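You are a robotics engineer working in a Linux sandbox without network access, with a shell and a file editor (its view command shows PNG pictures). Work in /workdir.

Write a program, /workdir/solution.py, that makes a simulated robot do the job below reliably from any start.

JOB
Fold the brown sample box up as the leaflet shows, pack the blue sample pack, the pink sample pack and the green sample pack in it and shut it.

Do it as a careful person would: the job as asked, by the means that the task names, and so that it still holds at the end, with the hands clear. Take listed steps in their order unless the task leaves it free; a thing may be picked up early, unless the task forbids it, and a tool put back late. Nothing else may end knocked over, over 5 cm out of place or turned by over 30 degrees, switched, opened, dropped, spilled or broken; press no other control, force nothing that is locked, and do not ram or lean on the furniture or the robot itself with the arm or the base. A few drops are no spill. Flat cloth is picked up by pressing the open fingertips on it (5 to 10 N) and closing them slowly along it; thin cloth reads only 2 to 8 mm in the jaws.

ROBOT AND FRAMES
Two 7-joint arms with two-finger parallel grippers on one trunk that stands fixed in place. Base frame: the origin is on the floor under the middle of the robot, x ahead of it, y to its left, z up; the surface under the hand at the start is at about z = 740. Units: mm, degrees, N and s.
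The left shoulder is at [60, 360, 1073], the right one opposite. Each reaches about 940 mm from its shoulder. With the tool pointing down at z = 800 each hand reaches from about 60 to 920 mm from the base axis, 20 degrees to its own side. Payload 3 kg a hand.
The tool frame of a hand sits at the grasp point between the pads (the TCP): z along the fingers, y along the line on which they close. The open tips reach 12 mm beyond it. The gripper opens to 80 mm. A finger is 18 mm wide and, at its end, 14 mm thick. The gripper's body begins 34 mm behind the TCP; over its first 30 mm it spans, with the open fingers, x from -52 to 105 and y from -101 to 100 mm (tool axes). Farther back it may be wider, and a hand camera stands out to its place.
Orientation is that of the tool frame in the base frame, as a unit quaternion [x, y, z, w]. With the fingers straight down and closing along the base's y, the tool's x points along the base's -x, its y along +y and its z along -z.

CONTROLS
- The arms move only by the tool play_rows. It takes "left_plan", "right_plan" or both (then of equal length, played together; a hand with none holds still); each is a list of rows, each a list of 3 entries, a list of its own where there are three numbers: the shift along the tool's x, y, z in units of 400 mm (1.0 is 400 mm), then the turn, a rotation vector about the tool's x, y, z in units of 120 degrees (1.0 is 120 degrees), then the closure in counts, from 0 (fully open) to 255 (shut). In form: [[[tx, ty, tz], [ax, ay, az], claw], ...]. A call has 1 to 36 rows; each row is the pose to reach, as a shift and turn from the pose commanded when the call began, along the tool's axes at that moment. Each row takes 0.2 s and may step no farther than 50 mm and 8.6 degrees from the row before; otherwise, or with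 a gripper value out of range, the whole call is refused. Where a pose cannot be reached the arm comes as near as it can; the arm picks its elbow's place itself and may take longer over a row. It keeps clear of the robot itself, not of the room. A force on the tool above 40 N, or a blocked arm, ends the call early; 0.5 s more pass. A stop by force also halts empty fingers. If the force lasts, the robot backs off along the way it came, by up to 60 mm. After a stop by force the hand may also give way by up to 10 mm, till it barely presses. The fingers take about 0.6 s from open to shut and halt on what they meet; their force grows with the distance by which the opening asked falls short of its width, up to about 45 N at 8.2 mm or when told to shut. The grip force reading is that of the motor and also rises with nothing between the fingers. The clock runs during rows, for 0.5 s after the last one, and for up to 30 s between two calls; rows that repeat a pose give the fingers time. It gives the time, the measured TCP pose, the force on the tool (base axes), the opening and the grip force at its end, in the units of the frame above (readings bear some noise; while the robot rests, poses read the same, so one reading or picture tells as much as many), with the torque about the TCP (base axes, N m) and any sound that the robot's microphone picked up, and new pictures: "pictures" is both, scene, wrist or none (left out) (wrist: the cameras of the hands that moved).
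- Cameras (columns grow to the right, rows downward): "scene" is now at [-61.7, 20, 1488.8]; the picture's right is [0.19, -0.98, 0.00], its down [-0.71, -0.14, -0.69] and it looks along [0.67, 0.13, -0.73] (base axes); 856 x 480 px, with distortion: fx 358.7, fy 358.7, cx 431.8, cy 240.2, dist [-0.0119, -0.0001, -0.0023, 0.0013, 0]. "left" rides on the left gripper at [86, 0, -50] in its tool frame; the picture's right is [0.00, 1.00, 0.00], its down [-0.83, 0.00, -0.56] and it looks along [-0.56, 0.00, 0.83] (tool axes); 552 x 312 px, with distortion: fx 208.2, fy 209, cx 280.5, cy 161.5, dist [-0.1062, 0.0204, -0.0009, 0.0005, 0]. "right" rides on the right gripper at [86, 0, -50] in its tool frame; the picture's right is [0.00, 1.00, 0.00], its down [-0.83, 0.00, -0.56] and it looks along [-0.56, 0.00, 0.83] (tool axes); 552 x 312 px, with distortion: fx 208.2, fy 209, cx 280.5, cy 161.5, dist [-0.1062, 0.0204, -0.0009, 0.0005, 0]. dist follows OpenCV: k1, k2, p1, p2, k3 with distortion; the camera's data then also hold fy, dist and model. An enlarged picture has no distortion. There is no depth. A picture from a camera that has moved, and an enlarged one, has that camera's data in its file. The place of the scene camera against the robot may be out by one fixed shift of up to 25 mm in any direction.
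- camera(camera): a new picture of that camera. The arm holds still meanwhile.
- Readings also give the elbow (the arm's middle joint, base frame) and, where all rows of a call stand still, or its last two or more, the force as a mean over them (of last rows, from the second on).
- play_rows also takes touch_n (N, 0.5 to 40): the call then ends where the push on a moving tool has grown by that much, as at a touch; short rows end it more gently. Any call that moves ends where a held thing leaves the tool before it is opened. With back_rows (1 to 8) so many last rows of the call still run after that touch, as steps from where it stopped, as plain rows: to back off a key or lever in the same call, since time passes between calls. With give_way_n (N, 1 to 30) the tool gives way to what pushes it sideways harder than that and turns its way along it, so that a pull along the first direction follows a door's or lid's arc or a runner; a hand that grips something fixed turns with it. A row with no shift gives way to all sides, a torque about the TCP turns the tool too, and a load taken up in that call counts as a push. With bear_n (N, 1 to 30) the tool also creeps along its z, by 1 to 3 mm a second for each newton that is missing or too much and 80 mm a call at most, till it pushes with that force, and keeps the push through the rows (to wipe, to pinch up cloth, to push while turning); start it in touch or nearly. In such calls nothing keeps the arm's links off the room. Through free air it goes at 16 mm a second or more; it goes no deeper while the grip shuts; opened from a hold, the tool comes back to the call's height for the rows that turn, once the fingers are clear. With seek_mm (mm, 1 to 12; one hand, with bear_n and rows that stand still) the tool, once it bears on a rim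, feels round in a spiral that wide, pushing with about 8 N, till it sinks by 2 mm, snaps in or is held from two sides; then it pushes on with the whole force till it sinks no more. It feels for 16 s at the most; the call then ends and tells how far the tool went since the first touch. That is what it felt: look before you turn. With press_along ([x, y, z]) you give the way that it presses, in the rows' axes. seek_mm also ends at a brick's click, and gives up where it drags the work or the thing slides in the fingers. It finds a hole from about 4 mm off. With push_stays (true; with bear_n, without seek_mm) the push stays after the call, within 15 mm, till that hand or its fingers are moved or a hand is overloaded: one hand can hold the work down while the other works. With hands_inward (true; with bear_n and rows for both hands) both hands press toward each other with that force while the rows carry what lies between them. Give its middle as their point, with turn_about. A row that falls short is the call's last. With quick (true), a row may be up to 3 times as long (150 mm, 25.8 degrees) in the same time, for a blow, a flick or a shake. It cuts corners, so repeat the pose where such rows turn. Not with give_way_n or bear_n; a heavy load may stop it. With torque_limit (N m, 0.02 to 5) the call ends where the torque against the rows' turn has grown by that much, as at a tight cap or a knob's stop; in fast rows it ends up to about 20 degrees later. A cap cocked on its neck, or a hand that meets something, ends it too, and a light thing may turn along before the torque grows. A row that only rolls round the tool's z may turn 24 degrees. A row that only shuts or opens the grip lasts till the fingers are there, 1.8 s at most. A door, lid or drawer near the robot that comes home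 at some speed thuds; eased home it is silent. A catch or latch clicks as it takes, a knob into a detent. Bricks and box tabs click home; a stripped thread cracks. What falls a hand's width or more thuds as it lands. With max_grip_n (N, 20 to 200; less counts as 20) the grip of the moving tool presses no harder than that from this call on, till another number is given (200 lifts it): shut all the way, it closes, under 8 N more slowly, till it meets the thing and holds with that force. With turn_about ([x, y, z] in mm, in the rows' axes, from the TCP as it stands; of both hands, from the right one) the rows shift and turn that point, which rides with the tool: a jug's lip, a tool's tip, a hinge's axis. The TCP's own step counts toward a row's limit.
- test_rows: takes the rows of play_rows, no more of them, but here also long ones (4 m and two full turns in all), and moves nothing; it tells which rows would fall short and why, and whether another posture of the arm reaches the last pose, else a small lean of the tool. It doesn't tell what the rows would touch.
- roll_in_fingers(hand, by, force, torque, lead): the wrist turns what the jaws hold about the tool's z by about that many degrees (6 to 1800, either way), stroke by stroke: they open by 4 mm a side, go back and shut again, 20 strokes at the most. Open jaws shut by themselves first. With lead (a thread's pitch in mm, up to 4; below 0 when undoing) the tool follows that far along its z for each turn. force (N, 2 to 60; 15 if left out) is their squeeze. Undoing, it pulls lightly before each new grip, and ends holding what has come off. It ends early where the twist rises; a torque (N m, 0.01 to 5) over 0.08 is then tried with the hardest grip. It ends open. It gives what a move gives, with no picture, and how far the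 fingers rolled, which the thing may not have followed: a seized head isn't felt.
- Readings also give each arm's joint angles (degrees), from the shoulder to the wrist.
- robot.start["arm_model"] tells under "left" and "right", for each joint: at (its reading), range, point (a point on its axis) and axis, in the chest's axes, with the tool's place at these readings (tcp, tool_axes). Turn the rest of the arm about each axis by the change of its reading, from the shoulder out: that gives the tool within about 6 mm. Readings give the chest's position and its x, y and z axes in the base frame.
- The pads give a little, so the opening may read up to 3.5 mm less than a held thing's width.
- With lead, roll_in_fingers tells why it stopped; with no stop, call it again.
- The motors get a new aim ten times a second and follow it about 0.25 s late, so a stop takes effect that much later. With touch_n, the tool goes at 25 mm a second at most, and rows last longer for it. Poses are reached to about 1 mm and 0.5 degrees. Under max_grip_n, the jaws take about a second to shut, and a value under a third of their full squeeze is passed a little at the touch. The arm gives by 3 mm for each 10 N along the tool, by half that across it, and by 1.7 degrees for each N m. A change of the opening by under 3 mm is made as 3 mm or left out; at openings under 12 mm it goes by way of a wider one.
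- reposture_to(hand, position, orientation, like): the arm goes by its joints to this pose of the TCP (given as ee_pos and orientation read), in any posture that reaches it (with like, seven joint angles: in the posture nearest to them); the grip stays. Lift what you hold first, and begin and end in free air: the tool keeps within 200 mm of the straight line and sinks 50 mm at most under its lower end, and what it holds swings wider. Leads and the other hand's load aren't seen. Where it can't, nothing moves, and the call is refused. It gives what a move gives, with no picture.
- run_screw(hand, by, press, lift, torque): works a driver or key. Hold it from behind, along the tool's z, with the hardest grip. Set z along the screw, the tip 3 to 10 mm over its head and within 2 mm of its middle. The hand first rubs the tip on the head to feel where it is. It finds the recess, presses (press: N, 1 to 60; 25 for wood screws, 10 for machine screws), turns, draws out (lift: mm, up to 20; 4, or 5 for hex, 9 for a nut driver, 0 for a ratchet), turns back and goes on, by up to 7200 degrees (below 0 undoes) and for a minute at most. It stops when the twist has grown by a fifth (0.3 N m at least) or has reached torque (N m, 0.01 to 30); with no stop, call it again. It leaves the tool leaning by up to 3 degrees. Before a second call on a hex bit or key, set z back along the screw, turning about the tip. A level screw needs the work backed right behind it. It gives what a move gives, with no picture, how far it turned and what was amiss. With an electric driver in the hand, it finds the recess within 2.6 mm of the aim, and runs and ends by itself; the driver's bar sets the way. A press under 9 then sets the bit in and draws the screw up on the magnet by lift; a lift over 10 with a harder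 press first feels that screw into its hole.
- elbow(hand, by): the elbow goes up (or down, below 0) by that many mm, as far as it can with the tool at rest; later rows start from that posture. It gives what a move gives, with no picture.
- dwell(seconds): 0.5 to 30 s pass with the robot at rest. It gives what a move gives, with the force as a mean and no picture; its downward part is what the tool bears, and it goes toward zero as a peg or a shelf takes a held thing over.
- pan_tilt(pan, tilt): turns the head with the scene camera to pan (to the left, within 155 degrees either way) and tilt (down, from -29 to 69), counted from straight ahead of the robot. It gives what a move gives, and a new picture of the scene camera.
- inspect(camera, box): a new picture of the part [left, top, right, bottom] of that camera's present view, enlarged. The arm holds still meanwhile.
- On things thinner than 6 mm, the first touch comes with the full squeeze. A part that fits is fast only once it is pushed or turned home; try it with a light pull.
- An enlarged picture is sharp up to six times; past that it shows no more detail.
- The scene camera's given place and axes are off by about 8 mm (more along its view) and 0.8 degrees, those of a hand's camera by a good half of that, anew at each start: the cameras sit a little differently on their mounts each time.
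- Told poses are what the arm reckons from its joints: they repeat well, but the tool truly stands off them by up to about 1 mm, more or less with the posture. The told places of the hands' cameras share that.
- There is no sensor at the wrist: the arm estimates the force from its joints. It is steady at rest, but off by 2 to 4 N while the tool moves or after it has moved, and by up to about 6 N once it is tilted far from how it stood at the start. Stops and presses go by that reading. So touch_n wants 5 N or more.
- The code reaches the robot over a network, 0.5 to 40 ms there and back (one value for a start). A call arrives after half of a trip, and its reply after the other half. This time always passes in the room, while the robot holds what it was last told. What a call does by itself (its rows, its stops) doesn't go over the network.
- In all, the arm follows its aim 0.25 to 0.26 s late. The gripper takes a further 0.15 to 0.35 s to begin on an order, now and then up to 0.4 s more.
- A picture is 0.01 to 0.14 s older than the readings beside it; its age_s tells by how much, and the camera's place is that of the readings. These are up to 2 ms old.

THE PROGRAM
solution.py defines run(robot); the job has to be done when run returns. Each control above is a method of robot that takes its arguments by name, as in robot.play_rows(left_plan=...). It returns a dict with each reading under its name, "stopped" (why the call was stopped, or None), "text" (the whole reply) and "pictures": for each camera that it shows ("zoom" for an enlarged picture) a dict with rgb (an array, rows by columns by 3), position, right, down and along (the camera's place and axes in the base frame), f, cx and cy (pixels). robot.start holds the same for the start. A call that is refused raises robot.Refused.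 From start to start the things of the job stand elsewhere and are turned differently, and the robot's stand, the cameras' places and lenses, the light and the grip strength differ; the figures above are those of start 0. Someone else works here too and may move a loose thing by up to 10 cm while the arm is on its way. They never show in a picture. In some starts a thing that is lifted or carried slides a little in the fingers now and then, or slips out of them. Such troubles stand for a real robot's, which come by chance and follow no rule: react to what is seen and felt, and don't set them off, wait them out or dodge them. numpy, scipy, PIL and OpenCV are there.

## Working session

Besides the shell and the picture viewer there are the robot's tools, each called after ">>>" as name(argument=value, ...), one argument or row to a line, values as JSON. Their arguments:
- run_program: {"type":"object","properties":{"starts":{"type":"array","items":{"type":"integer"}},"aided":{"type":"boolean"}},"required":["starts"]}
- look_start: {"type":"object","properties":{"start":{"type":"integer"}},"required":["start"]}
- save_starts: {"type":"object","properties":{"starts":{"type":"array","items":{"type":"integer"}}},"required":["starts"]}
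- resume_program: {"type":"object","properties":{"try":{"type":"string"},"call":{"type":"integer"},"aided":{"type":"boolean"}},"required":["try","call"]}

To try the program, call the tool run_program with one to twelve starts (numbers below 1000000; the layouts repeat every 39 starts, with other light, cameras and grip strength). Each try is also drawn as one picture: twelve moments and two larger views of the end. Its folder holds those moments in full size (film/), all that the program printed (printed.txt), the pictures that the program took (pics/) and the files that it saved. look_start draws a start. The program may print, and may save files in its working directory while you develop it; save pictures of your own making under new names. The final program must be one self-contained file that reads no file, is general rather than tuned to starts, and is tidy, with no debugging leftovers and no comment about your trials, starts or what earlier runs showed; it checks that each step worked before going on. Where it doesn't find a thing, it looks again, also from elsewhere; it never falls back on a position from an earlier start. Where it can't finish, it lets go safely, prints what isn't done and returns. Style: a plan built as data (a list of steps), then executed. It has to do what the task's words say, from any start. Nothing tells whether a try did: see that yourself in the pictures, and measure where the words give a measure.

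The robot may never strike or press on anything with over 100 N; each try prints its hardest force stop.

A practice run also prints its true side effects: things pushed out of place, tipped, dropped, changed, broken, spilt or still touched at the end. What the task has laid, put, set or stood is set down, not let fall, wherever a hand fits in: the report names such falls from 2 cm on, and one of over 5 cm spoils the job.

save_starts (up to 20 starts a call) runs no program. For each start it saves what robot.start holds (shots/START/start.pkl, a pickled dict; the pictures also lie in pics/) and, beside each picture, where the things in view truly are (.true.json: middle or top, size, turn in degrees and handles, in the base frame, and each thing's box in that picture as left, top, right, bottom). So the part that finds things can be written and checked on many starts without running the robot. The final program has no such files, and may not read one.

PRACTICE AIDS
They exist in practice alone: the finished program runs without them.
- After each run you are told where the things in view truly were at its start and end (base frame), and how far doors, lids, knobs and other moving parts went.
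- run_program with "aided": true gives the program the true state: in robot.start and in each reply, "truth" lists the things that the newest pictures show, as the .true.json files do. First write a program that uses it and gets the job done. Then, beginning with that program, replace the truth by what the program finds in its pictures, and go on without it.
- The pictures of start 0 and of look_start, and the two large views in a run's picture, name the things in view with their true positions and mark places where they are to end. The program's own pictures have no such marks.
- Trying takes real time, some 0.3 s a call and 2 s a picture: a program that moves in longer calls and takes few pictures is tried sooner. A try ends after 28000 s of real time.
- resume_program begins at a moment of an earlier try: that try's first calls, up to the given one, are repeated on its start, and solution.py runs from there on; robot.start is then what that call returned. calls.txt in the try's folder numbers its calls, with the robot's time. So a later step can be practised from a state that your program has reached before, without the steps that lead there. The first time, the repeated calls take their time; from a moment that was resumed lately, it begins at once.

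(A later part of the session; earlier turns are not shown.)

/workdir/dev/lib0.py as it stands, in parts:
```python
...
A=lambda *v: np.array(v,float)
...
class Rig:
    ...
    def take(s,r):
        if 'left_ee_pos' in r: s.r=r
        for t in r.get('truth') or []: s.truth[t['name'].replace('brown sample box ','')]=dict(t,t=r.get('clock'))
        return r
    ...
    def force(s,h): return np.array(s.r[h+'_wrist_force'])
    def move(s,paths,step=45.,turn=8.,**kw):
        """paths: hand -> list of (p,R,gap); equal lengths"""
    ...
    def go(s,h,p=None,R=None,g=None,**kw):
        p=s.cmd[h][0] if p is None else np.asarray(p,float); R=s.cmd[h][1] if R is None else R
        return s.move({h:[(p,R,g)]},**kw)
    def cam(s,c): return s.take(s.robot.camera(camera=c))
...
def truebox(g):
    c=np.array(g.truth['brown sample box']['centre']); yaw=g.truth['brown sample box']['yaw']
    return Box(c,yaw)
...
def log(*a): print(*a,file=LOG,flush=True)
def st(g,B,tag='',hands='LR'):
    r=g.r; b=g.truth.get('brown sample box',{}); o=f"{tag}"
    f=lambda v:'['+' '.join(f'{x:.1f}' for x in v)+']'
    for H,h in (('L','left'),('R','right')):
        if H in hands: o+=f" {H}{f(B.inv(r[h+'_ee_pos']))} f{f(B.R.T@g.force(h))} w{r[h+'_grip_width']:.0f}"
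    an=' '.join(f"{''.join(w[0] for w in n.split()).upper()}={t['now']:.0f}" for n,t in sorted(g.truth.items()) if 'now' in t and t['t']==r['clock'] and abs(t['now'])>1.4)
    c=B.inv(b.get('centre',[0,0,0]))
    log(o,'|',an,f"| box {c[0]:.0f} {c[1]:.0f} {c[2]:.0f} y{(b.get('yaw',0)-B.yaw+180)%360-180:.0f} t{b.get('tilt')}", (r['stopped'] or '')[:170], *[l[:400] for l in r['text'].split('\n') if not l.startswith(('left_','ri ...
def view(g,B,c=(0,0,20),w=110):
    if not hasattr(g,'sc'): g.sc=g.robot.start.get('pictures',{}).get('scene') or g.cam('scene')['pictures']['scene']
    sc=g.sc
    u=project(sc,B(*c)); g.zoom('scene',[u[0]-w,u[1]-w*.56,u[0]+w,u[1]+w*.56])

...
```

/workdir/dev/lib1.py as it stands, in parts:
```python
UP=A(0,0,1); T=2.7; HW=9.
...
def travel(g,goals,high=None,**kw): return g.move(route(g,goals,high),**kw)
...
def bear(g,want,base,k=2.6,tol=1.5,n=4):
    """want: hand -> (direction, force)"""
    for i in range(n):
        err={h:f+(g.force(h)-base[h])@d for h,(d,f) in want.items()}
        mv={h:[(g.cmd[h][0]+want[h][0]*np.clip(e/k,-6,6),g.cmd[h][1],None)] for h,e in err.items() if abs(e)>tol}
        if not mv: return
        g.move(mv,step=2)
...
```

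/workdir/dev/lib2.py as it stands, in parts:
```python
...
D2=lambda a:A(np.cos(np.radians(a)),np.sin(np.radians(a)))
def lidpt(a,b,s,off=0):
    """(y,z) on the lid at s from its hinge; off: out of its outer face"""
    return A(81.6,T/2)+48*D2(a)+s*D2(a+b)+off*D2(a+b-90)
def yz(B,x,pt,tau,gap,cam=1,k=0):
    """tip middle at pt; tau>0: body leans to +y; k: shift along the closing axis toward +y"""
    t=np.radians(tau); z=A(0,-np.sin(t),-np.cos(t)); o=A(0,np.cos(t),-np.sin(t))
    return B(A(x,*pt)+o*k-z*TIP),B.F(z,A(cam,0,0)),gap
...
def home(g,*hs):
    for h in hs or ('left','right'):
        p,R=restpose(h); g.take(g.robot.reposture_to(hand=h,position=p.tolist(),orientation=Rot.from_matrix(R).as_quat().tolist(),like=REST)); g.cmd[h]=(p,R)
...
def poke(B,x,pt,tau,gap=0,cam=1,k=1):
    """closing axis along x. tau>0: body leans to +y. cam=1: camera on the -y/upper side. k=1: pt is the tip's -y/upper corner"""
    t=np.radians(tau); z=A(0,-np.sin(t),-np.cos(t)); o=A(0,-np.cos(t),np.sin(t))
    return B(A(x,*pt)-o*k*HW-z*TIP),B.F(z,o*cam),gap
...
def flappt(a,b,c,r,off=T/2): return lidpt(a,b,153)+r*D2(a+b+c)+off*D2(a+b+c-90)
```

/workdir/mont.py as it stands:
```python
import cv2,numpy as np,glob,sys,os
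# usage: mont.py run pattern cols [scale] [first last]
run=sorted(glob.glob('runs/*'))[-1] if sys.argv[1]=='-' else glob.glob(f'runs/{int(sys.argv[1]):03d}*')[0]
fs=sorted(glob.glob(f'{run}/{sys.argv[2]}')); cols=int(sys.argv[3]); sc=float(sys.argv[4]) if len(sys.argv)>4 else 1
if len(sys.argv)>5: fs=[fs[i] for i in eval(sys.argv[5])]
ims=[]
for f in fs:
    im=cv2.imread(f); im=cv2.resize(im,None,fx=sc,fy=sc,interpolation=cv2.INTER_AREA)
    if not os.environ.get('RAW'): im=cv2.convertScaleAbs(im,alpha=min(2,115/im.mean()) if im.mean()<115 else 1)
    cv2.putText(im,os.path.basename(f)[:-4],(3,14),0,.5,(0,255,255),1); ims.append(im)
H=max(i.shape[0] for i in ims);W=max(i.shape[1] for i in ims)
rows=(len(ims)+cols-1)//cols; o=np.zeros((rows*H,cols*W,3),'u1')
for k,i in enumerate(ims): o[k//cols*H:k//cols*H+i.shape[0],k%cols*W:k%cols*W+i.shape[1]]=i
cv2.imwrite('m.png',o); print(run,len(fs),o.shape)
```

>>> resume_program(
  try="047_start30",
  call=216,
  aided=true,
)

```text
start 30: the program ran to its end; ended at 589 s after 31 calls; force stops 0; side effects: none; picture: runs/049_start30/film.png
truly, at the start (base frame, mm): brown sample box middle [572.0, -144.0, 741.0], turned 167.0 degrees; blue sample pack middle [436.0, 266.0, 749.0], turned 95.0 degrees; brown sample box inside top [572.0, -146.0, 743.0], turned 167.0 degrees; pink sample pack middle [534.0, 167.0, 749.0], turned -6.0 degrees; green sample pack middle [673.0, 184.0, 749.0], turned -93.0 degrees; brown sample box right side middle [459.0, -119.0, 741.0], turned to 0.0 degrees (shut 90.0, open 0.0); brown sample box back wall middle [549.0, -248.0, 741.0], turned to -0.0 degrees (shut 90.0, open 0.0); brown sample box right back ear middle [436.0, -221.0, 741.0], turned to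 0.0 degrees (shut 90.0, open 0.0); brown sample box front wall middle [596.0, -41.0, 741.0], turned to -0.0 degrees (shut 90.0, open 0.0); brown sample box right front ear middle [483.0, -14.0, 741.0], turned to -0.0 degrees (shut 90.0, open 0.0); brown sample box left side middle [685.0, -170.0, 741.0], turned to 0.0 degrees (shut 90.0, open 0.0); brown sample box wall top middle [602.0, -15.0, 741.0], turned to -0.0 degrees (shut 90.0, open 0.0); brown sample box left back ear middle [662.0, -273.0, 741.0], turned to 0.0 degrees (shut 90.0, open 0.0); brown sample box lid middle [527.0, -346.0, 741.0], turned to 0.0 degrees (shut 90.0, open 0.0); brown sample box right lid wing middle [423.0, -325.0, 741.0], turned to 0.0 degrees (shut 90.0, open 0.0); brown sample box inner wall middle [608.0, 12.0, 741.0], turned to 0.0 degrees (shut 90.0, open 0.0)
truly, at the end (base frame, mm): brown sample box middle [572.0, -41.0, 741.0], turned -180.0 degrees; blue sample pack middle [436.0, 266.0, 749.0], turned 95.0 degrees; brown sample box inside top [572.0, -43.0, 743.0], turned -180.0 degrees; pink sample pack middle [534.0, 167.0, 749.0], turned -6.0 degrees; green sample pack middle [673.0, 184.0, 749.0], turned -93.0 degrees; brown sample box lid flap middle [573.0, -280.0, 885.0], turned to 54.8 degrees (shut 90.0, open 0.0); brown sample box right lid wing middle [486.0, -212.0, 835.0], turned to 89.9 degrees (shut 90.0, open 0.0); brown sample box lid middle [573.0, -221.0, 818.0], turned to 0.1 degrees (shut 90.0, open 0.0); brown sample box left lid wing middle [660.0, -212.0, 835.0], turned to 90.4 degrees (shut 90.0, open 0.0); brown sample box back wall middle [572.0, -142.0, 756.0], turned to 37.9 degrees (shut 90.0, open 0.0); brown sample box right back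 ear middle [507.0, -117.0, 766.0], turned to 95.3 degrees (shut 90.0, open 0.0); brown sample box left back ear middle [637.0, -119.0, 766.0], turned to 90.1 degrees (shut 90.0, open 0.0)
truly, parts that move: brown sample box right side turns from 90 (shut) to 0 (open) degrees: 0 at the start, 0 to 89.2 on the way, 89.1 at the end; brown sample box back wall turns from 90 (shut) to 0 (open) degrees: -0 at the start, -0.1 to 87.7 on the way, 37.9 at the end; brown sample box right back ear turns from 90 (shut) to 0 (open) degrees: 0 at the start, 0 to 99.4 on the way, 95.3 at the end; brown sample box front wall turns from 90 (shut) to 0 (open) degrees: -0 at the start, -0 to 89.6 on the way, 89.4 at the end; brown sample box right front ear turns from 90 (shut) to 0 (open) degrees: -0 at the start, -0 to -0 on the way, -0 at the end; brown sample box left side turns from 90 (shut) to 0 (open) degrees: 0 at the start, 0 to 89 on the way, 88.9 at the end; brown sample box wall top turns from 90 (shut) to 0 (open) degrees: -0 at the start, -0 to 83.5 on the way, 81.8 at the end; brown sample box left back ear turns from 90 (shut) to 0 (open) degrees: 0 at the start, 0 to 90.1 on the way, 90.1 at the end
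```

```bash
cd /workdir; ./L | sed -E 's/ (IW|LS|RS|WT|RFE|LFE|FW)=[-0-9]+//g' | tail -9; tail -2 runs/049*/calls.txt
```

```text
again R[-9.5 340.1 15.8] f[-0.4 2.0 0.7] w0 | LBE=90 LLW=90 LF=25 RBE=95 RLW=90 | box 0 0 2 y0 t0 
top L[-0.9 176.7 15.9] f[3.0 -5.8 21.7] w0 R[-9.9 292.1 35.4] f[-1.1 6.4 -4.4] w0 | LBE=90 LLW=90 LF=106 RBE=95 RLW=90 | box -1 -0 2 y0 t0 
off | LBE=90 LLW=90 LF=55 RBE=95 RLW=90 | box 0 0 1 y0 t0 
flap L[101.6 -541.7 189.7] f[-0.1 1.0 -1.8] w0 R[101.4 458.7 189.6] f[-0.2 -0.2 0.1] w0 |  | box 0 0 1 y0 t0 
tilt L[0.4 -85.6 40.6] f[-1.2 0.4 -2.0] w9 R[-0.0 349.2 19.3] f[2.2 1.7 -2.8] w0 | LBE=90 LLW=90 LF=55 RBE=95 RLW=90 | box 0 -2 16 y0 t10 
under L[0.0 -85.9 40.6] f[-1.4 0.5 -2.0] w9 R[0.7 276.6 19.1] f[-0.3 2.7 -3.1] w0 | LBE=90 LLW=90 LF=55 RBE=95 RLW=90 | box -1 -2 16 y0 t10 
level L[-0.4 -78.4 39.8] f[0.6 -1.3 1.4] w9 R[0.8 277.0 19.1] f[-0.1 2.9 -2.9] w0 | LBE=90 LLW=90 L=6 LF=56 RBE=95 RLW=90 | box -1 -0 2 y0 t0 
up L[-0.2 -78.6 39.7] f[-1.9 0.3 1.5] w9 R[0.6 81.8 187.1] f[0.7 4.4 -2.8] w0 |  | box -1 -0 2 y0 t0 
rest L[100.9 -541.2 189.8] f[0.8 0.6 -1.5] w30 R[100.9 459.7 189.8] f[0.8 0.6 0.0] w0 |  | box -1 -0 1 y0 t0 
246 588.6 s camera
247 588.7 s inspect
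```

```bash
cd /workdir; cat > dev/e30.py <<'E'
def run(robot):
    g=Rig(robot); home(g); g.cam('scene'); B=truebox(g); st(g,B)
    P=lambda a,b,tau,s=130,off=T/2:poke(B,0,lidpt(a,b,s,off),tau,0,-1,1 if a+b<180-tau else -1)
    W=lambda dz:poke(B,0,(-83,51+dz),-30,0,1,-.6)
    travel(g,{'left':W(8),'right':P(20,0,40,135)},high=960); base={'left':g.force('left')}
    g.move({'left':[W(-2)]},step=3); bear(g,{'left':(-UP,10)},base); st(g,B,'hold')
    g.move({'right':[P(a,0,40,130) for a in np.linspace(30,90,7)]+[P(90,b,35,120) for b in (10,20,33)]},step=25); st(g,B,'b33')
    Fl=lambda b,c,off=T/2:poke(B,0,flappt(90,b,c,24,off),-20,0,1,-1)
    g.move({'left':[poke(B,0,(-150,70),-30,0,1,-1),poke(B,0,(-150,200),-20,0,1,-1)]})
    g.move({'right':[P(90,b,35,120) for b in (40,45)]},step=25); st(g,B,'b45')
    g.move({'left':[Fl(45,55,20),Fl(50,58)]},step=20); st(g,B,'on flap'); view(g,B,(0,0,70),90)
    Bk=lambda d:poke(B,0,(83+d,38),30,0,-1,1)
    g.move({'right':[poke(B,0,(110,150),30,0,-1,1),Bk(40),Bk(-1)]},step=20); st(g,B,'back')
    for b,c in ((55,70),(62,88),(68,99),(74,100),(79,99)):
        g.move({'left':[Fl(b,c)]},step=6); st(g,B,f'{b} {c}')
    view(g,B,(0,0,70),90)
    g.move({'right':[Bk(10),poke(B,0,(93,100),30,0,-1,1),P(90,79,30,90,12),P(90,80,30,90)]},step=20); st(g,B,'on lid')
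    g.move({'left':[poke(B,0,(-120,90),-20,0,1,-1)]}); home(g,'left')
    for b in (85,90,94):
        g.move({'right':[P(90,b,30,90)]},step=4); g.cam('scene'); st(g,B,f'b{b}','R')
    g.take(robot.dwell(seconds=10))
    for b in (88,80,60):
        g.move({'right':[P(90,b,30,90)]},step=6); g.cam('scene'); st(g,B,f'b{b}','R')
    g.go('right',g.cmd['right'][0]+A(0,-100,100)); home(g)
    for i in range(3):
        g.cam('scene'); log({k:g.truth[k]['now'] for k in ('lid','back wall','lid flap')}); g.take(robot.dwell(seconds=20))
    view(g,B,(0,0,50),80)
E
./mk e30
```

```text
(no output)
```

>>> resume_program(
  try="049_start30",
  call=246,
  aided=true,
)

```text
start 30: the program ran to its end; ended at 705 s after 44 calls; force stops 0; side effects: none; picture: runs/050_start30/film.png
truly, at the start (base frame, mm): brown sample box middle [572.0, -144.0, 741.0], turned 167.0 degrees; blue sample pack middle [436.0, 266.0, 749.0], turned 95.0 degrees; brown sample box inside top [572.0, -146.0, 743.0], turned 167.0 degrees; pink sample pack middle [534.0, 167.0, 749.0], turned -6.0 degrees; green sample pack middle [673.0, 184.0, 749.0], turned -93.0 degrees; brown sample box right side middle [459.0, -119.0, 741.0], turned to 0.0 degrees (shut 90.0, open 0.0); brown sample box back wall middle [549.0, -248.0, 741.0], turned to -0.0 degrees (shut 90.0, open 0.0); brown sample box right back ear middle [436.0, -221.0, 741.0], turned to 0.0 degrees (shut 90.0, open 0.0); brown sample box front wall middle [596.0, -41.0, 741.0], turned to -0.0 degrees (shut 90.0, open 0.0); brown sample box right front ear middle [483.0, -14.0, 741.0], turned to -0.0 degrees (shut 90.0, open 0.0); brown sample box left side middle [685.0, -170.0, 741.0], turned to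 0.0 degrees (shut 90.0, open 0.0); brown sample box wall top middle [602.0, -15.0, 741.0], turned to -0.0 degrees (shut 90.0, open 0.0); brown sample box left back ear middle [662.0, -273.0, 741.0], turned to 0.0 degrees (shut 90.0, open 0.0); brown sample box lid middle [527.0, -346.0, 741.0], turned to 0.0 degrees (shut 90.0, open 0.0); brown sample box right lid wing middle [423.0, -325.0, 741.0], turned to 0.0 degrees (shut 90.0, open 0.0); brown sample box inner wall middle [608.0, 12.0, 741.0], turned to 0.0 degrees (shut 90.0, open 0.0)
truly, at the end (base frame, mm): brown sample box middle [571.0, 84.0, 741.0], turned 177.0 degrees; blue sample pack middle [436.0, 266.0, 749.0], turned 95.0 degrees; brown sample box inside top [571.0, 83.0, 743.0], turned 177.0 degrees; pink sample pack middle [535.0, 190.0, 749.0], turned -3.0 degrees; green sample pack middle [678.0, 214.0, 749.0], turned -95.0 degrees; brown sample box right front ear middle [512.0, 166.0, 766.0], turned to 89.6 degrees (shut 90.0, open 0.0); brown sample box wall top middle [575.0, 163.0, 790.0], turned to 81.6 degrees (shut 90.0, open 0.0); brown sample box front wall middle [575.0, 166.0, 766.0], turned to 89.5 degrees (shut 90.0, open 0.0); brown sample box lid flap middle [562.0, -124.0, 911.0], turned to 54.7 degrees (shut 90.0, open 0.0); brown sample box inner wall middle [575.0, 159.0, 767.0], turned to 97.4 degrees (shut 90.0, open 0.0); brown sample box lid middle [564.0, -81.0, 833.0], turned to 10.6 degrees (shut 90.0, open 0.0); brown sample box right lid wing middle [477.0, -65.0, 847.0], turned to 89.8 degrees (shut 90.0, open 0.0); brown sample box right side middle [480.0, 89.0, 766.0], turned to 89.0 degrees (shut 90.0, open 0.0)
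truly, parts that move: brown sample box right side turns from 90 (shut) to 0 (open) degrees: 0 at the start, 0 to 89.2 on the way, 89 at the end; brown sample box back wall turns from 90 (shut) to 0 (open) degrees: -0 at the start, -0.1 to 90.6 on the way, 40.8 at the end; brown sample box right back ear turns from 90 (shut) to 0 (open) degrees: 0 at the start, 0 to 95.5 on the way, 94.8 at the end; brown sample box front wall turns from 90 (shut) to 0 (open) degrees: -0 at the start, -0 to 90.5 on the way, 89.5 at the end; brown sample box right front ear turns from 90 (shut) to 0 (open) degrees: -0 at the start, -0 to 89.6 on the way, 89.6 at the end; brown sample box left side turns from 90 (shut) to 0 (open) degrees: 0 at the start, 0 to 89 on the way, 88.9 at the end; brown sample box wall top turns from 90 (shut) to 0 (open) degrees: -0 at the start, -0 to 83.5 on the way, 81.6 at the end; brown sample box left back ear turns from 90 (shut) to 0 (open) degrees: 0 at the start, 0 to 90.1 on the way, 89.8 at the end
```

```bash
cd /workdir; ./L | sed -E 's/ (IW|LS|RS|WT|RFE|LFE|FW)=[-0-9]+//g'; tail -2 runs/050*/calls.txt; python3 mont.py - 'pics/*zoom.png' 2 .7
```

```text
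 L[102.1 -541.1 189.8] f[0.7 0.6 -1.6] w30 R[101.6 459.2 189.8] f[0.7 0.7 0.1] w0 |  | box 0 0 1 y0 t0 
hold L[-0.5 -94.1 57.2] f[2.0 -0.9 6.1] w0 R[0.4 268.4 66.1] f[1.1 2.3 -3.0] w0 | BW=38 LLW=90 LF=55 RBE=95 RLW=90 | box 0 0 1 y0 t0 
b33 L[-0.7 -94.4 57.3] f[1.0 -1.6 5.7] w0 R[0.1 31.6 155.1] f[3.3 3.9 -2.2] w0 | BW=91 LLW=90 L=31 LF=55 RBE=95 RLW=90 | box 0 0 4 y0 t2 
b45 L[-0.0 -163.2 207.0] f[0.2 1.1 -3.0] w0 R[0.8 11.3 139.6] f[1.6 3.4 -2.0] w0 | BW=71 LBE=90 LLW=90 L=16 LF=55 RBE=95 RLW=90 | box 1 -108 1 y-3 t0 
on flap L[-0.1 -72.0 148.7] f[-0.5 1.5 -0.9] w0 R[0.7 11.8 139.8] f[1.9 3.2 -2.1] w0 | BW=70 LBE=90 LLW=90 L=16 LF=55 RBE=95 RLW=90 | box 1 -109 2 y-3 t0 
back L[-0.0 -71.9 149.1] f[1.1 2.0 -1.0] w0 R[-0.1 96.0 43.5] f[1.0 0.9 -3.9] w0 | BW=42 LBE=90 LLW=90 L=11 LF=55 RBE=95 RLW=90 | box 1 -109 1 y-3 t0 
55 70 L[0.5 -77.3 131.7] f[1.3 1.5 -1.0] w0 R[0.3 95.9 43.6] f[0.8 0.8 -3.9] w0 | BW=42 LBE=90 LLW=90 L=11 LF=55 RBE=95 RLW=90 | box 1 -109 1 y-3 t0 
62 88 L[0.2 -79.3 108.4] f[0.4 -0.1 -0.6] w0 R[0.2 95.9 43.6] f[0.8 0.8 -3.8] w0 | BW=42 LBE=90 LLW=90 L=11 LF=55 RBE=95 RLW=90 | box 1 -109 1 y-3 t0 
68 99 L[0.2 -79.8 90.9] f[0.3 0.3 -1.5] w0 R[0.2 95.9 43.6] f[0.8 0.7 -3.9] w0 | BW=42 LBE=90 LLW=90 L=11 RBE=95 RLW=90 | box 1 -109 1 y-3 t0 
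74 100 L[-0.1 -82.2 75.7] f[-0.2 2.0 0.3] w0 R[0.2 95.9 43.6] f[0.7 0.5 -3.7] w0 | BW=42 LBE=90 LLW=90 L=11 RBE=95 RLW=90 | box 1 -109 1 y-3 t0 
79 99 L[-0.5 -83.6 62.7] f[0.2 0.8 -1.0] w0 R[0.2 95.9 43.5] f[0.6 0.7 -3.7] w0 | BW=42 LBE=90 LLW=90 L=11 RBE=95 | box 1 -109 1 y-3 t0 
on lid L[-0.4 -84.4 62.0] f[0.1 -0.7 -3.0] w0 R[0.2 -8.9 81.2] f[1.5 1.7 -0.8] w0 | BW=79 LBE=90 LLW=90 L=18 RBE=95 RLW=90 | box 1 -113 2 y-3 t0 
b85 R[-0.2 -10.1 73.0] f[0.3 1.8 0.4] w0 |  | box 1 -119 2 y-3 t0 
b90 R[-0.3 -10.3 65.3] f[0.9 2.7 0.7] w0 |  | box 1 -120 2 y-3 t0 
b94 R[-0.2 -10.3 59.2] f[0.5 2.7 -0.5] w0 |  | box 1 -121 1 y-3 t0 
b88 R[-0.0 -9.8 68.8] f[0.1 1.9 -2.0] w0 |  | box 1 -123 6 y-3 t3 
b80 R[-0.4 -8.6 81.0] f[2.2 1.9 -1.3] w0 |  | box 1 -124 12 y-3 t7 
b60 R[-0.3 2.5 109.9] f[1.8 1.1 -3.5] w0 |  | box 1 -124 12 y-3 t7 
{'lid': 10.6, 'back wall': 40.8, 'lid flap': 54.7}
{'lid': 10.6, 'back wall': 40.8, 'lid flap': 54.7}
{'lid': 10.6, 'back wall': 40.8, 'lid flap': 54.7}
289 705.1 s dwell
290 705.2 s inspect
runs/050_start30 3 (670, 1198, 3)
```

View /workdir/m.png

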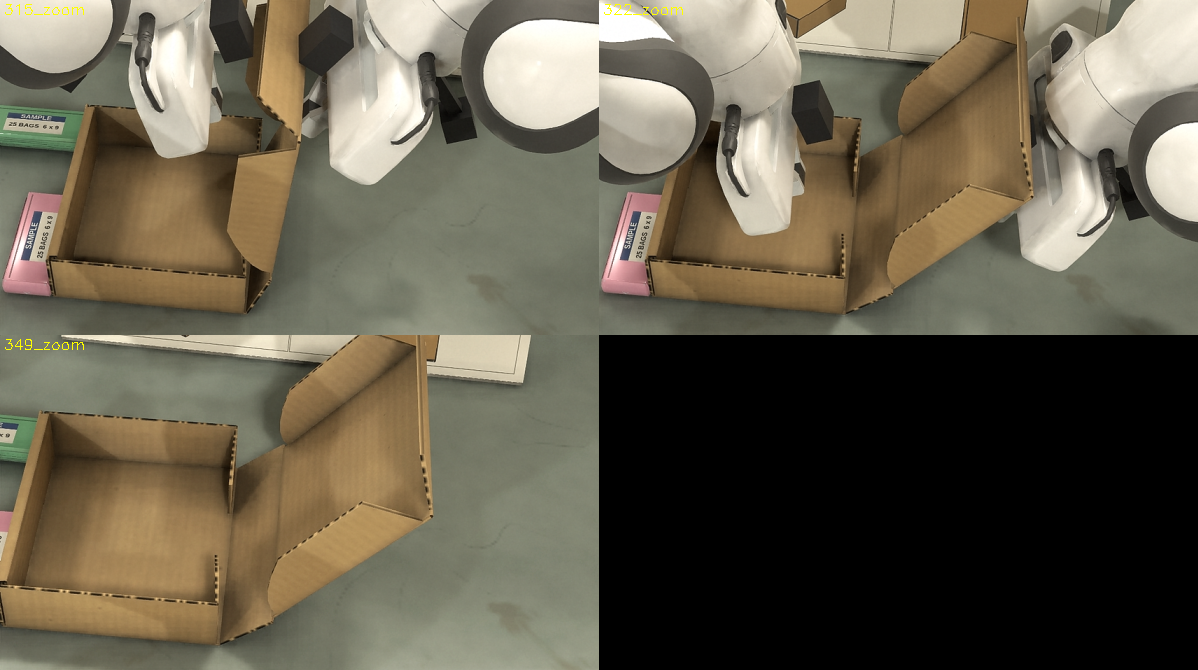

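```bash
cd /workdir; python3 - <<'E'
s=open('dev/e30.py').read()
s=s.replace("W=lambda dz:poke(B,0,(-83,51+dz),-30,0,1,-.6)","W=lambda dz:poke(B,0,(-83,51+dz),-40,0,1,-.6)")
s=s.replace("for b in (10,20,33)]","for b in (10,20,30,40,50)]")
s=s.replace("g.move({'left':[poke(B,0,(-150,70),-30,0,1,-1),poke(B,0,(-150,200),-20,0,1,-1)]})","g.move({'left':[W(10),poke(B,0,(-130,75),-40,0,1,-1),poke(B,0,(-130,190),-20,0,1,-1)]})")
s=s.replace("    g.move({'right':[P(90,b,35,120) for b in (40,45)]},step=25); st(g,B,'b45')\n","    st(g,B,'left off')\n")
s=s.replace("[Fl(45,55,20),Fl(50,58)]","[Fl(50,55,20),Fl(53,60)]").replace("((55,70),","((57,72),")
open('dev/e30.py','w').write(s)
E
./mk e30
```

```text
(no output)
```

>>> resume_program(
  try="049_start30",
  call=246,
  aided=true,
)

```text
start 30: the program ran to its end; ended at 705 s after 43 calls; force stops 0; side effects: none; picture: runs/051_start30/film.png
truly, at the start (base frame, mm): brown sample box middle [572.0, -144.0, 741.0], turned 167.0 degrees; blue sample pack middle [436.0, 266.0, 749.0], turned 95.0 degrees; brown sample box inside top [572.0, -146.0, 743.0], turned 167.0 degrees; pink sample pack middle [534.0, 167.0, 749.0], turned -6.0 degrees; green sample pack middle [673.0, 184.0, 749.0], turned -93.0 degrees; brown sample box right side middle [459.0, -119.0, 741.0], turned to 0.0 degrees (shut 90.0, open 0.0); brown sample box back wall middle [549.0, -248.0, 741.0], turned to -0.0 degrees (shut 90.0, open 0.0); brown sample box right back ear middle [436.0, -221.0, 741.0], turned to 0.0 degrees (shut 90.0, open 0.0); brown sample box front wall middle [596.0, -41.0, 741.0], turned to -0.0 degrees (shut 90.0, open 0.0); brown sample box right front ear middle [483.0, -14.0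, 741.0], turned to -0.0 degrees (shut 90.0, open 0.0); brown sample box left side middle [685.0, -170.0, 741.0], turned to 0.0 degrees (shut 90.0, open 0.0); brown sample box wall top middle [602.0, -15.0, 741.0], turned to -0.0 degrees (shut 90.0, open 0.0); brown sample box left back ear middle [662.0, -273.0, 741.0], turned to 0.0 degrees (shut 90.0, open 0.0); brown sample box lid middle [527.0, -346.0, 741.0], turned to 0.0 degrees (shut 90.0, open 0.0); brown sample box right lid wing middle [423.0, -325.0, 741.0], turned to 0.0 degrees (shut 90.0, open 0.0); brown sample box inner wall middle [608.0, 12.0, 741.0], turned to 0.0 degrees (shut 90.0, open 0.0)
truly, at the end (base frame, mm): brown sample box middle [572.0, 87.0, 741.0], turned 179.0 degrees; blue sample pack middle [436.0, 266.0, 749.0], turned 95.0 degrees; brown sample box inside top [572.0, 85.0, 743.0], turned 179.0 degrees; pink sample pack middle [534.0, 191.0, 749.0], turned -1.0 degrees; green sample pack middle [678.0, 219.0, 749.0], turned -95.0 degrees; brown sample box right front ear middle [511.0, 166.0, 766.0], turned to 89.6 degrees (shut 90.0, open 0.0); brown sample box wall top middle [573.0, 165.0, 790.0], turned to 81.6 degrees (shut 90.0, open 0.0); brown sample box front wall middle [573.0, 168.0, 766.0], turned to 89.5 degrees (shut 90.0, open 0.0); brown sample box inner wall middle [573.0, 161.0, 767.0], turned to 97.4 degrees (shut 90.0, open 0.0); brown sample box right side middle [480.0, 88.0, 766.0], turned to 89.0 degrees (shut 90.0, open 0.0)
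truly, parts that move: brown sample box right side turns from 90 (shut) to 0 (open) degrees: 0 at the start, 0 to 89.1 on the way, 89 at the end; brown sample box back wall turns from 90 (shut) to 0 (open) degrees: -0 at the start, -0 to 90.6 on the way, 46.7 at the end; brown sample box right back ear turns from 90 (shut) to 0 (open) degrees: 0 at the start, 0 to 95.3 on the way, 94.8 at the end; brown sample box front wall turns from 90 (shut) to 0 (open) degrees: -0 at the start, -0 to 90.2 on the way, 89.5 at the end; brown sample box right front ear turns from 90 (shut) to 0 (open) degrees: -0 at the start, -0 to 89.6 on the way, 89.6 at the end; brown sample box left side turns from 90 (shut) to 0 (open) degrees: 0 at the start, 0 to 88.9 on the way, 88.9 at the end; brown sample box wall top turns from 90 (shut) to 0 (open) degrees: -0 at the start, -0 to 81.8 on the way, 81.6 at the end; brown sample box left back ear turns from 90 (shut) to 0 (open) degrees: 0 at the start, 0 to 90.7 on the way, 89.8 at the end
```

```bash
cd /workdir; ./L | sed -E 's/ (IW|LS|RS|WT|RFE|LFE|FW)=[-0-9]+//g'; tail -2 runs/051*/calls.txt; python3 mont.py - 'pics/*zoom.png' 2 .7
```

```text
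 L[102.1 -541.1 189.8] f[0.7 0.6 -1.6] w30 R[101.6 459.2 189.8] f[0.7 0.8 0.0] w0 |  | box 0 0 1 y0 t0 
hold L[-0.6 -95.5 54.6] f[1.3 -0.7 7.0] w0 R[0.0 267.9 66.0] f[1.4 3.0 -2.9] w0 | BW=38 LLW=90 LF=55 RBE=95 RLW=90 | box 0 0 1 y0 t0 
b33 L[-0.8 -95.8 54.3] f[-0.8 -1.4 6.0] w0 R[0.3 4.8 131.6] f[2.5 3.5 -2.1] w0 | BW=91 LLW=90 L=50 LF=55 RBE=95 RLW=90 | box 0 0 3 y0 t1 
left off L[0.2 -143.1 197.7] f[-1.0 -0.4 -2.1] w0 R[0.2 4.5 132.1] f[3.4 2.3 -2.2] w0 | BW=90 LBE=91 LLW=90 L=47 LF=55 RBE=95 RLW=90 | box -0 -8 1 y0 t0 
on flap L[-0.2 -76.0 141.2] f[-0.5 0.5 1.2] w0 R[0.1 4.4 132.0] f[2.8 2.1 -2.8] w0 | BW=90 LLW=90 L=52 LF=64 RBE=95 RLW=90 | box 0 0 1 y0 t0 
back L[-0.2 -76.4 141.3] f[0.0 1.9 -0.3] w0 R[-0.5 96.1 43.3] f[0.6 3.0 -1.8] w0 | BW=90 LBE=90 LLW=90 L=48 LF=75 RBE=95 RLW=90 | box 0 0 1 y0 t0 
57 72 L[-0.3 -78.7 126.7] f[-1.6 -0.5 -1.2] w0 R[-0.1 95.8 43.5] f[0.6 3.0 -1.6] w0 | BW=90 LBE=90 LLW=90 L=52 LF=84 RBE=95 RLW=90 | box -0 -1 1 y0 t0 
62 88 L[0.2 -79.8 109.6] f[-0.4 -1.8 0.7] w0 R[-0.1 96.0 43.5] f[0.7 3.6 -1.6] w0 | BW=90 LBE=90 LLW=90 L=57 LF=93 RBE=95 RLW=90 | box -0 -1 1 y0 t0 
68 99 L[-0.0 -79.5 91.4] f[0.9 0.5 -0.9] w0 R[-0.1 95.7 43.4] f[0.6 1.8 -1.8] w0 | BW=52 LBE=90 L=29 RBE=95 RLW=90 | box -0 -49 1 y0 t0 
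74 100 L[-0.2 -81.9 75.5] f[-0.6 -0.3 -1.5] w0 R[-0.2 95.8 43.4] f[0.6 2.1 -1.8] w0 | BW=52 LBE=90 LLW=90 L=29 RBE=95 | box -0 -50 1 y0 t0 
79 99 L[0.3 -83.3 61.8] f[0.2 2.6 -0.5] w0 R[-0.2 95.8 43.4] f[0.4 2.1 -1.9] w0 | BW=52 LBE=90 LLW=90 L=29 RBE=95 | box -0 -50 1 y0 t0 
on lid L[0.1 -83.9 62.3] f[-0.7 3.1 -0.7] w0 R[0.2 -8.8 81.0] f[1.3 0.8 -1.7] w0 | BW=68 LBE=90 LLW=90 L=34 RBE=95 RLW=90 | box -0 -118 1 y-1 t0 
b85 R[0.5 -9.8 73.5] f[1.1 0.8 -1.4] w0 |  | box -0 -125 1 y-1 t0 
b90 R[-0.3 -10.2 65.2] f[0.9 0.7 -1.0] w0 |  | box -0 -127 1 y-1 t0 
b94 R[0.5 -9.9 59.2] f[1.1 1.5 -0.7] w0 |  | box -0 -127 1 y-1 t0 
b88 R[0.5 -10.0 68.7] f[1.2 0.9 -3.5] w0 |  | box -0 -127 1 y-1 t0 
b80 R[-0.0 -8.0 80.9] f[0.6 1.2 -2.6] w0 |  | box -0 -128 1 y-1 t0 
b60 R[-0.7 2.5 110.0] f[2.1 2.1 -0.1] w0 |  | box -0 -128 1 y-1 t0 
{'lid': 27.4, 'back wall': 46.7, 'lid flap': 54.3}
{'lid': 27.4, 'back wall': 46.7, 'lid flap': 54.3}
{'lid': 27.4, 'back wall': 46.7, 'lid flap': 54.3}
288 705.0 s dwell
289 705.0 s inspect
runs/051_start30 3 (670, 1198, 3)
```

View /workdir/m.png

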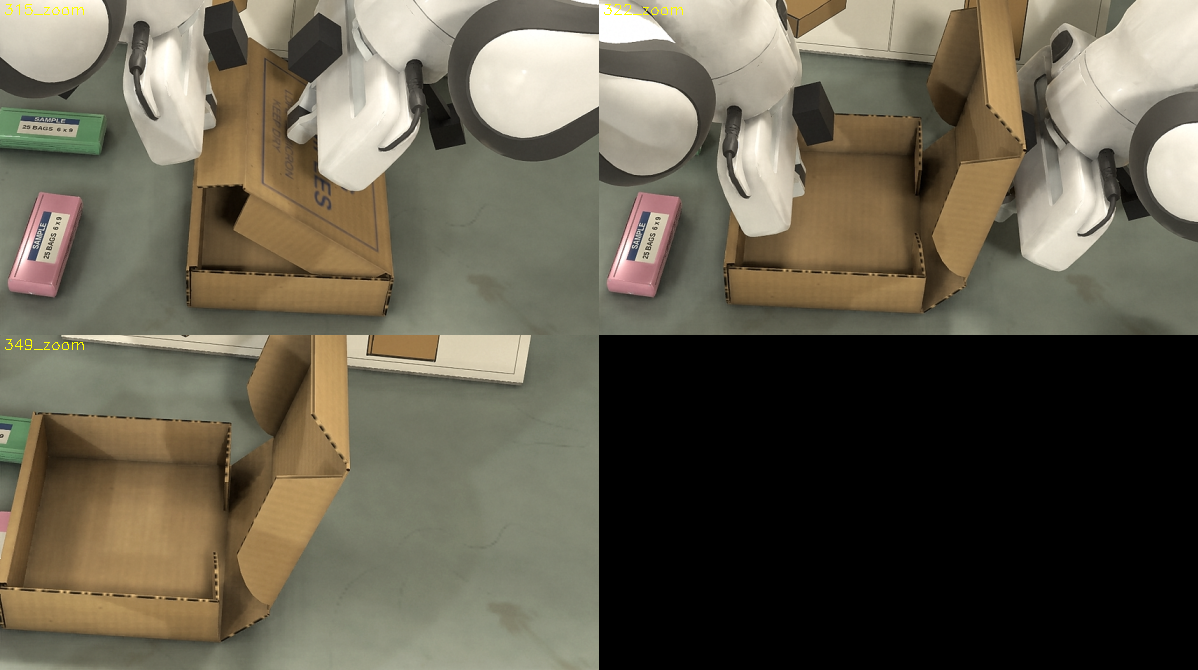

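```bash
cd /workdir; cat > dev/e31.py <<'E'
def straddle(B,b,gap=60,cam=1):
    p2=A(82.6,39); o=lidpt(90,b,0,T/2)-p2; d=D2(90+b)
    q=-o@d+np.sqrt((o@d)**2-o@o+gap**2); ch=(o+q*d)/gap
    return yz(B,0,p2+ch*gap/2,np.degrees(np.arctan2(ch[1],-ch[0])),gap,cam)
def run(robot):
    g=Rig(robot); home(g); g.cam('scene'); B=truebox(g); st(g,B); CAM=-1
    P=lambda a,b,tau,s=130,off=T/2:poke(B,0,lidpt(a,b,s,off),tau,0,-1,1 if a+b<180-tau else -1)
    W=lambda dz:poke(B,0,(-83,51+dz),-40,0,1,-.6)
    travel(g,{'left':W(8),'right':P(20,0,40,135)},high=960); base={'left':g.force('left')}
    g.move({'left':[W(-2)]},step=3); bear(g,{'left':(-UP,10)},base); st(g,B,'hold')
    g.move({'right':[P(a,0,40,130) for a in np.linspace(30,90,7)]+[P(90,b,45,s) for b,s in ((10,120),(20,110),(30,100),(45,85))]},step=25); st(g,B,'b45')
    g.move({'right':[yz(B,0,lidpt(90,45,75,T/2),45,0,CAM)]}); st(g,B,'rolled'); log(g.r['right_joint angles'])
    g.move({'right':[yz(B,0,lidpt(90,48,s,T/2),42,60,CAM) for s in (70,60,50,40,30,22)]+[straddle(B,50,cam=CAM)]},step=10); st(g,B,'straddle')
    Fl=lambda b,c,off=T/2:poke(B,0,flappt(90,b,c,23,off),-20,0,1,-1)
    g.move({'left':[W(10),poke(B,0,(-130,75),-40,0,1,-1),poke(B,0,(-130,190),-20,0,1,-1)]}); st(g,B,'left off')
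    g.move({'left':[Fl(50,55,20),Fl(50,62)]},step=20); st(g,B,'on flap'); view(g,B,(0,0,70),90)
    for b,c in ((55,75),(62,88),(68,99),(74,100),(79,99)):
        g.move({'left':[Fl(b,c)],'right':[straddle(B,b,cam=CAM)]},step=6); st(g,B,f'{b} {c}')
    view(g,B,(0,0,70),90)
    g.move({'left':[poke(B,0,(-120,90),-20,0,1,-1)]}); st(g,B,'left off')
    for b in (85,90,95,100):
        g.move({'right':[straddle(B,b,cam=CAM)]},step=4); st(g,B,f'b{b}','R')
    home(g,'left'); g.take(robot.dwell(seconds=5))
    for up in (8,20,80):
        p,R,_=straddle(B,92,cam=CAM); g.go('right',p-R[:,2]*up,R,step=8); g.cam('scene'); st(g,B,f'up{up}','R')
    home(g)
    for i in range(3):
        g.cam('scene'); log({k:g.truth[k]['now'] for k in ('lid','back wall','lid flap')}); g.take(robot.dwell(seconds=20))
    view(g,B,(0,0,50),80)
E
./mk e31
```

```text
(no output)
```

>>> resume_program(
  try="049_start30",
  call=246,
  aided=true,
)

```text
start 30: the program ran to its end; ended at 698 s after 41 calls; force stops 0; side effects: none; picture: runs/052_start30/film.png
truly, at the start (base frame, mm): brown sample box middle [572.0, -144.0, 741.0], turned 167.0 degrees; blue sample pack middle [436.0, 266.0, 749.0], turned 95.0 degrees; brown sample box inside top [572.0, -146.0, 743.0], turned 167.0 degrees; pink sample pack middle [534.0, 167.0, 749.0], turned -6.0 degrees; green sample pack middle [673.0, 184.0, 749.0], turned -93.0 degrees; brown sample box right side middle [459.0, -119.0, 741.0], turned to 0.0 degrees (shut 90.0, open 0.0); brown sample box back wall middle [549.0, -248.0, 741.0], turned to -0.0 degrees (shut 90.0, open 0.0); brown sample box right back ear middle [436.0, -221.0, 741.0], turned to 0.0 degrees (shut 90.0, open 0.0); brown sample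 box front wall middle [596.0, -41.0, 741.0], turned to -0.0 degrees (shut 90.0, open 0.0); brown sample box right front ear middle [483.0, -14.0, 741.0], turned to -0.0 degrees (shut 90.0, open 0.0); brown sample box left side middle [685.0, -170.0, 741.0], turned to 0.0 degrees (shut 90.0, open 0.0); brown sample box wall top middle [602.0, -15.0, 741.0], turned to -0.0 degrees (shut 90.0, open 0.0); brown sample box left back ear middle [662.0, -273.0, 741.0], turned to 0.0 degrees (shut 90.0, open 0.0); brown sample box lid middle [527.0, -346.0, 741.0], turned to 0.0 degrees (shut 90.0, open 0.0); brown sample box right lid wing middle [423.0, -325.0, 741.0], turned to 0.0 degrees (shut 90.0, open 0.0); brown sample box inner wall middle [608.0, 12.0, 741.0], turned to 0.0 degrees (shut 90.0, open 0.0)
truly, at the end (base frame, mm): brown sample box middle [573.0, -37.0, 741.0], turned -180.0 degrees; blue sample pack middle [436.0, 266.0, 749.0], turned 95.0 degrees; pink sample pack middle [534.0, 167.0, 749.0], turned -6.0 degrees; green sample pack middle [673.0, 184.0, 749.0], turned -93.0 degrees; brown sample box right back ear middle [509.0, -116.0, 766.0], turned to 89.5 degrees (shut 90.0, open 0.0); brown sample box back wall middle [573.0, -119.0, 766.0], turned to 87.7 degrees (shut 90.0, open 0.0)
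truly, parts that move: brown sample box right side turns from 90 (shut) to 0 (open) degrees: 0 at the start, 0 to 89.6 on the way, 89.6 at the end; brown sample box back wall turns from 90 (shut) to 0 (open) degrees: -0 at the start, -0 to 90.6 on the way, 87.7 at the end; brown sample box right back ear turns from 90 (shut) to 0 (open) degrees: 0 at the start, 0 to 95.3 on the way, 89.5 at the end; brown sample box front wall turns from 90 (shut) to 0 (open) degrees: -0 at the start, -0 to 90.1 on the way, 89.5 at the end; brown sample box right front ear turns from 90 (shut) to 0 (open) degrees: -0 at the start, -0 to 89.6 on the way, 89.6 at the end; brown sample box left side turns from 90 (shut) to 0 (open) degrees: 0 at the start, 0 to 89.6 on the way, 89.6 at the end; brown sample box wall top turns from 90 (shut) to 0 (open) degrees: -0 at the start, -0 to 81.8 on the way, 81.4 at the end; brown sample box left back ear turns from 90 (shut) to 0 (open) degrees: 0 at the start, 0 to 92.2 on the way, 89.4 at the end
```

```bash
cd /workdir; ./L | sed -E 's/ (IW|LS|RS|WT|RFE|LFE|FW|RBE|LBE)=[-0-9]+//g'; tail -2 runs/052*/calls.txt; python3 mont.py - 'pics/*zoom.png' 2 .7
```

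```text
 L[102.1 -541.1 189.8] f[0.7 0.6 -1.6] w30 R[101.6 459.2 189.8] f[0.7 0.8 0.0] w0 |  | box 0 0 1 y0 t0 
hold L[-0.4 -95.4 54.4] f[0.6 -0.1 8.6] w0 R[0.4 268.4 65.8] f[1.8 1.9 -3.1] w0 | BW=38 LLW=90 LF=55 RLW=90 | box 0 0 1 y0 t0 
b45 L[-0.6 -95.9 54.1] f[2.2 -1.8 8.3] w0 R[0.0 24.5 125.1] f[0.2 4.3 -0.6] w0 | BW=91 LLW=90 L=45 LF=55 RLW=90 | box 0 0 3 y0 t1 
rolled L[-0.7 -95.9 53.6] f[1.7 -2.5 5.8] w0 R[0.0 37.9 112.2] f[1.0 1.4 -0.8] w0 | BW=90 LLW=90 L=45 LF=54 RLW=90 | box 0 0 1 y0 t0 
[-55.6, 83.7, 71.6, 124.1, -65.4, 31.8, -131.8]
straddle L[-0.6 -95.8 53.5] f[1.0 -1.5 6.0] w0 R[0.3 72.3 69.9] f[1.9 5.3 -0.6] w60 | BW=91 LLW=90 L=49 LF=54 RLW=90 | box 0 0 1 y0 t0 
left off L[-0.0 -143.3 197.2] f[-1.8 1.9 -3.0] w0 R[0.5 71.4 69.7] f[2.4 2.5 -1.0] w60 | BW=91 LLW=90 L=46 LF=54 RLW=90 | box -0 -5 1 y0 t0 
on flap L[0.1 -70.0 148.1] f[-0.7 -1.3 -0.8] w0 R[0.5 71.6 69.4] f[3.2 3.8 -2.0] w59 | BW=90 LLW=90 L=46 LF=81 RLW=90 | box -0 -6 1 y1 t0 
55 75 L[0.1 -75.1 131.3] f[0.1 -1.5 -0.4] w0 R[-0.3 69.7 68.8] f[1.7 2.7 -1.2] w60 | BW=90 LLW=90 L=52 LF=87 RLW=90 | box -0 -4 1 y0 t0 
62 88 L[0.1 -78.9 109.3] f[-0.9 -0.8 -1.1] w0 R[0.4 66.4 67.1] f[2.5 3.5 -0.7] w59 | BW=90 LLW=90 L=60 LF=96 RLW=90 | box -0 -3 1 y0 t0 
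68 99 L[-0.4 -80.4 92.3] f[0.4 -1.7 -0.6] w0 R[-0.4 64.0 65.8] f[2.3 5.6 -0.7] w60 | BW=90 LLW=90 L=67 LF=98 RLW=90 | box -1 0 1 y0 t0 
74 100 L[-0.1 -82.9 76.7] f[0.3 -1.8 -1.9] w0 R[-0.7 61.9 63.8] f[1.1 5.8 -0.4] w60 | BW=90 LLW=90 L=73 LF=97 RLW=90 | box -1 0 1 y0 t0 
79 99 L[-0.1 -84.4 62.8] f[1.2 -4.0 -3.3] w0 R[-0.4 59.4 61.7] f[2.3 4.1 1.2] w60 | BW=90 LLW=90 L=79 LF=97 RLW=90 | box -1 0 1 y0 t0 
left off L[0.5 -132.0 97.9] f[-0.3 0.6 -4.2] w0 R[-0.4 58.9 61.6] f[1.0 1.1 -0.5] w59 | BW=87 LLW=90 L=83 LF=92 RLW=90 | box -1 -4 1 y0 t0 
b85 R[-0.1 57.0 59.6] f[2.3 -0.0 3.6] w60 | BW=87 LLW=90 L=87 LF=90 RLW=90 | box -1 -5 1 y0 t0 
b90 R[-0.1 55.5 57.4] f[0.8 0.5 4.5] w60 | BW=87 LLW=90 L=92 LF=88 RLW=89 | box -1 -5 1 y0 t0 
b95 R[-0.1 54.1 56.9] f[1.5 3.3 7.6] w59 | BW=88 LLW=90 L=94 LF=85 RLW=89 | box -1 -5 1 y0 t0 
b100 R[-0.2 51.8 59.2] f[3.2 3.4 16.5] w59 | BW=90 LLW=90 L=93 LF=87 RLW=89 | box -1 -5 1 y0 t0 
up8 R[0.6 56.0 63.5] f[1.9 -0.1 -1.8] w59 | LLW=90 | box -1 -4 1 y0 t0 
up20 R[0.0 58.5 75.6] f[2.1 -0.0 -2.6] w59 |  | box -1 -4 1 y0 t0 
up80 R[-0.2 68.3 134.4] f[0.1 0.6 -2.0] w59 |  | box -1 -4 1 y0 t0 
{'lid': 94.7, 'back wall': 87.7, 'lid flap': 85.0}
{'lid': 94.7, 'back wall': 87.7, 'lid flap': 85.0}
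{'lid': 94.7, 'back wall': 87.7, 'lid flap': 85.0}
286 698.3 s dwell
287 698.4 s inspect
runs/052_start30 3 (670, 1198, 3)
```

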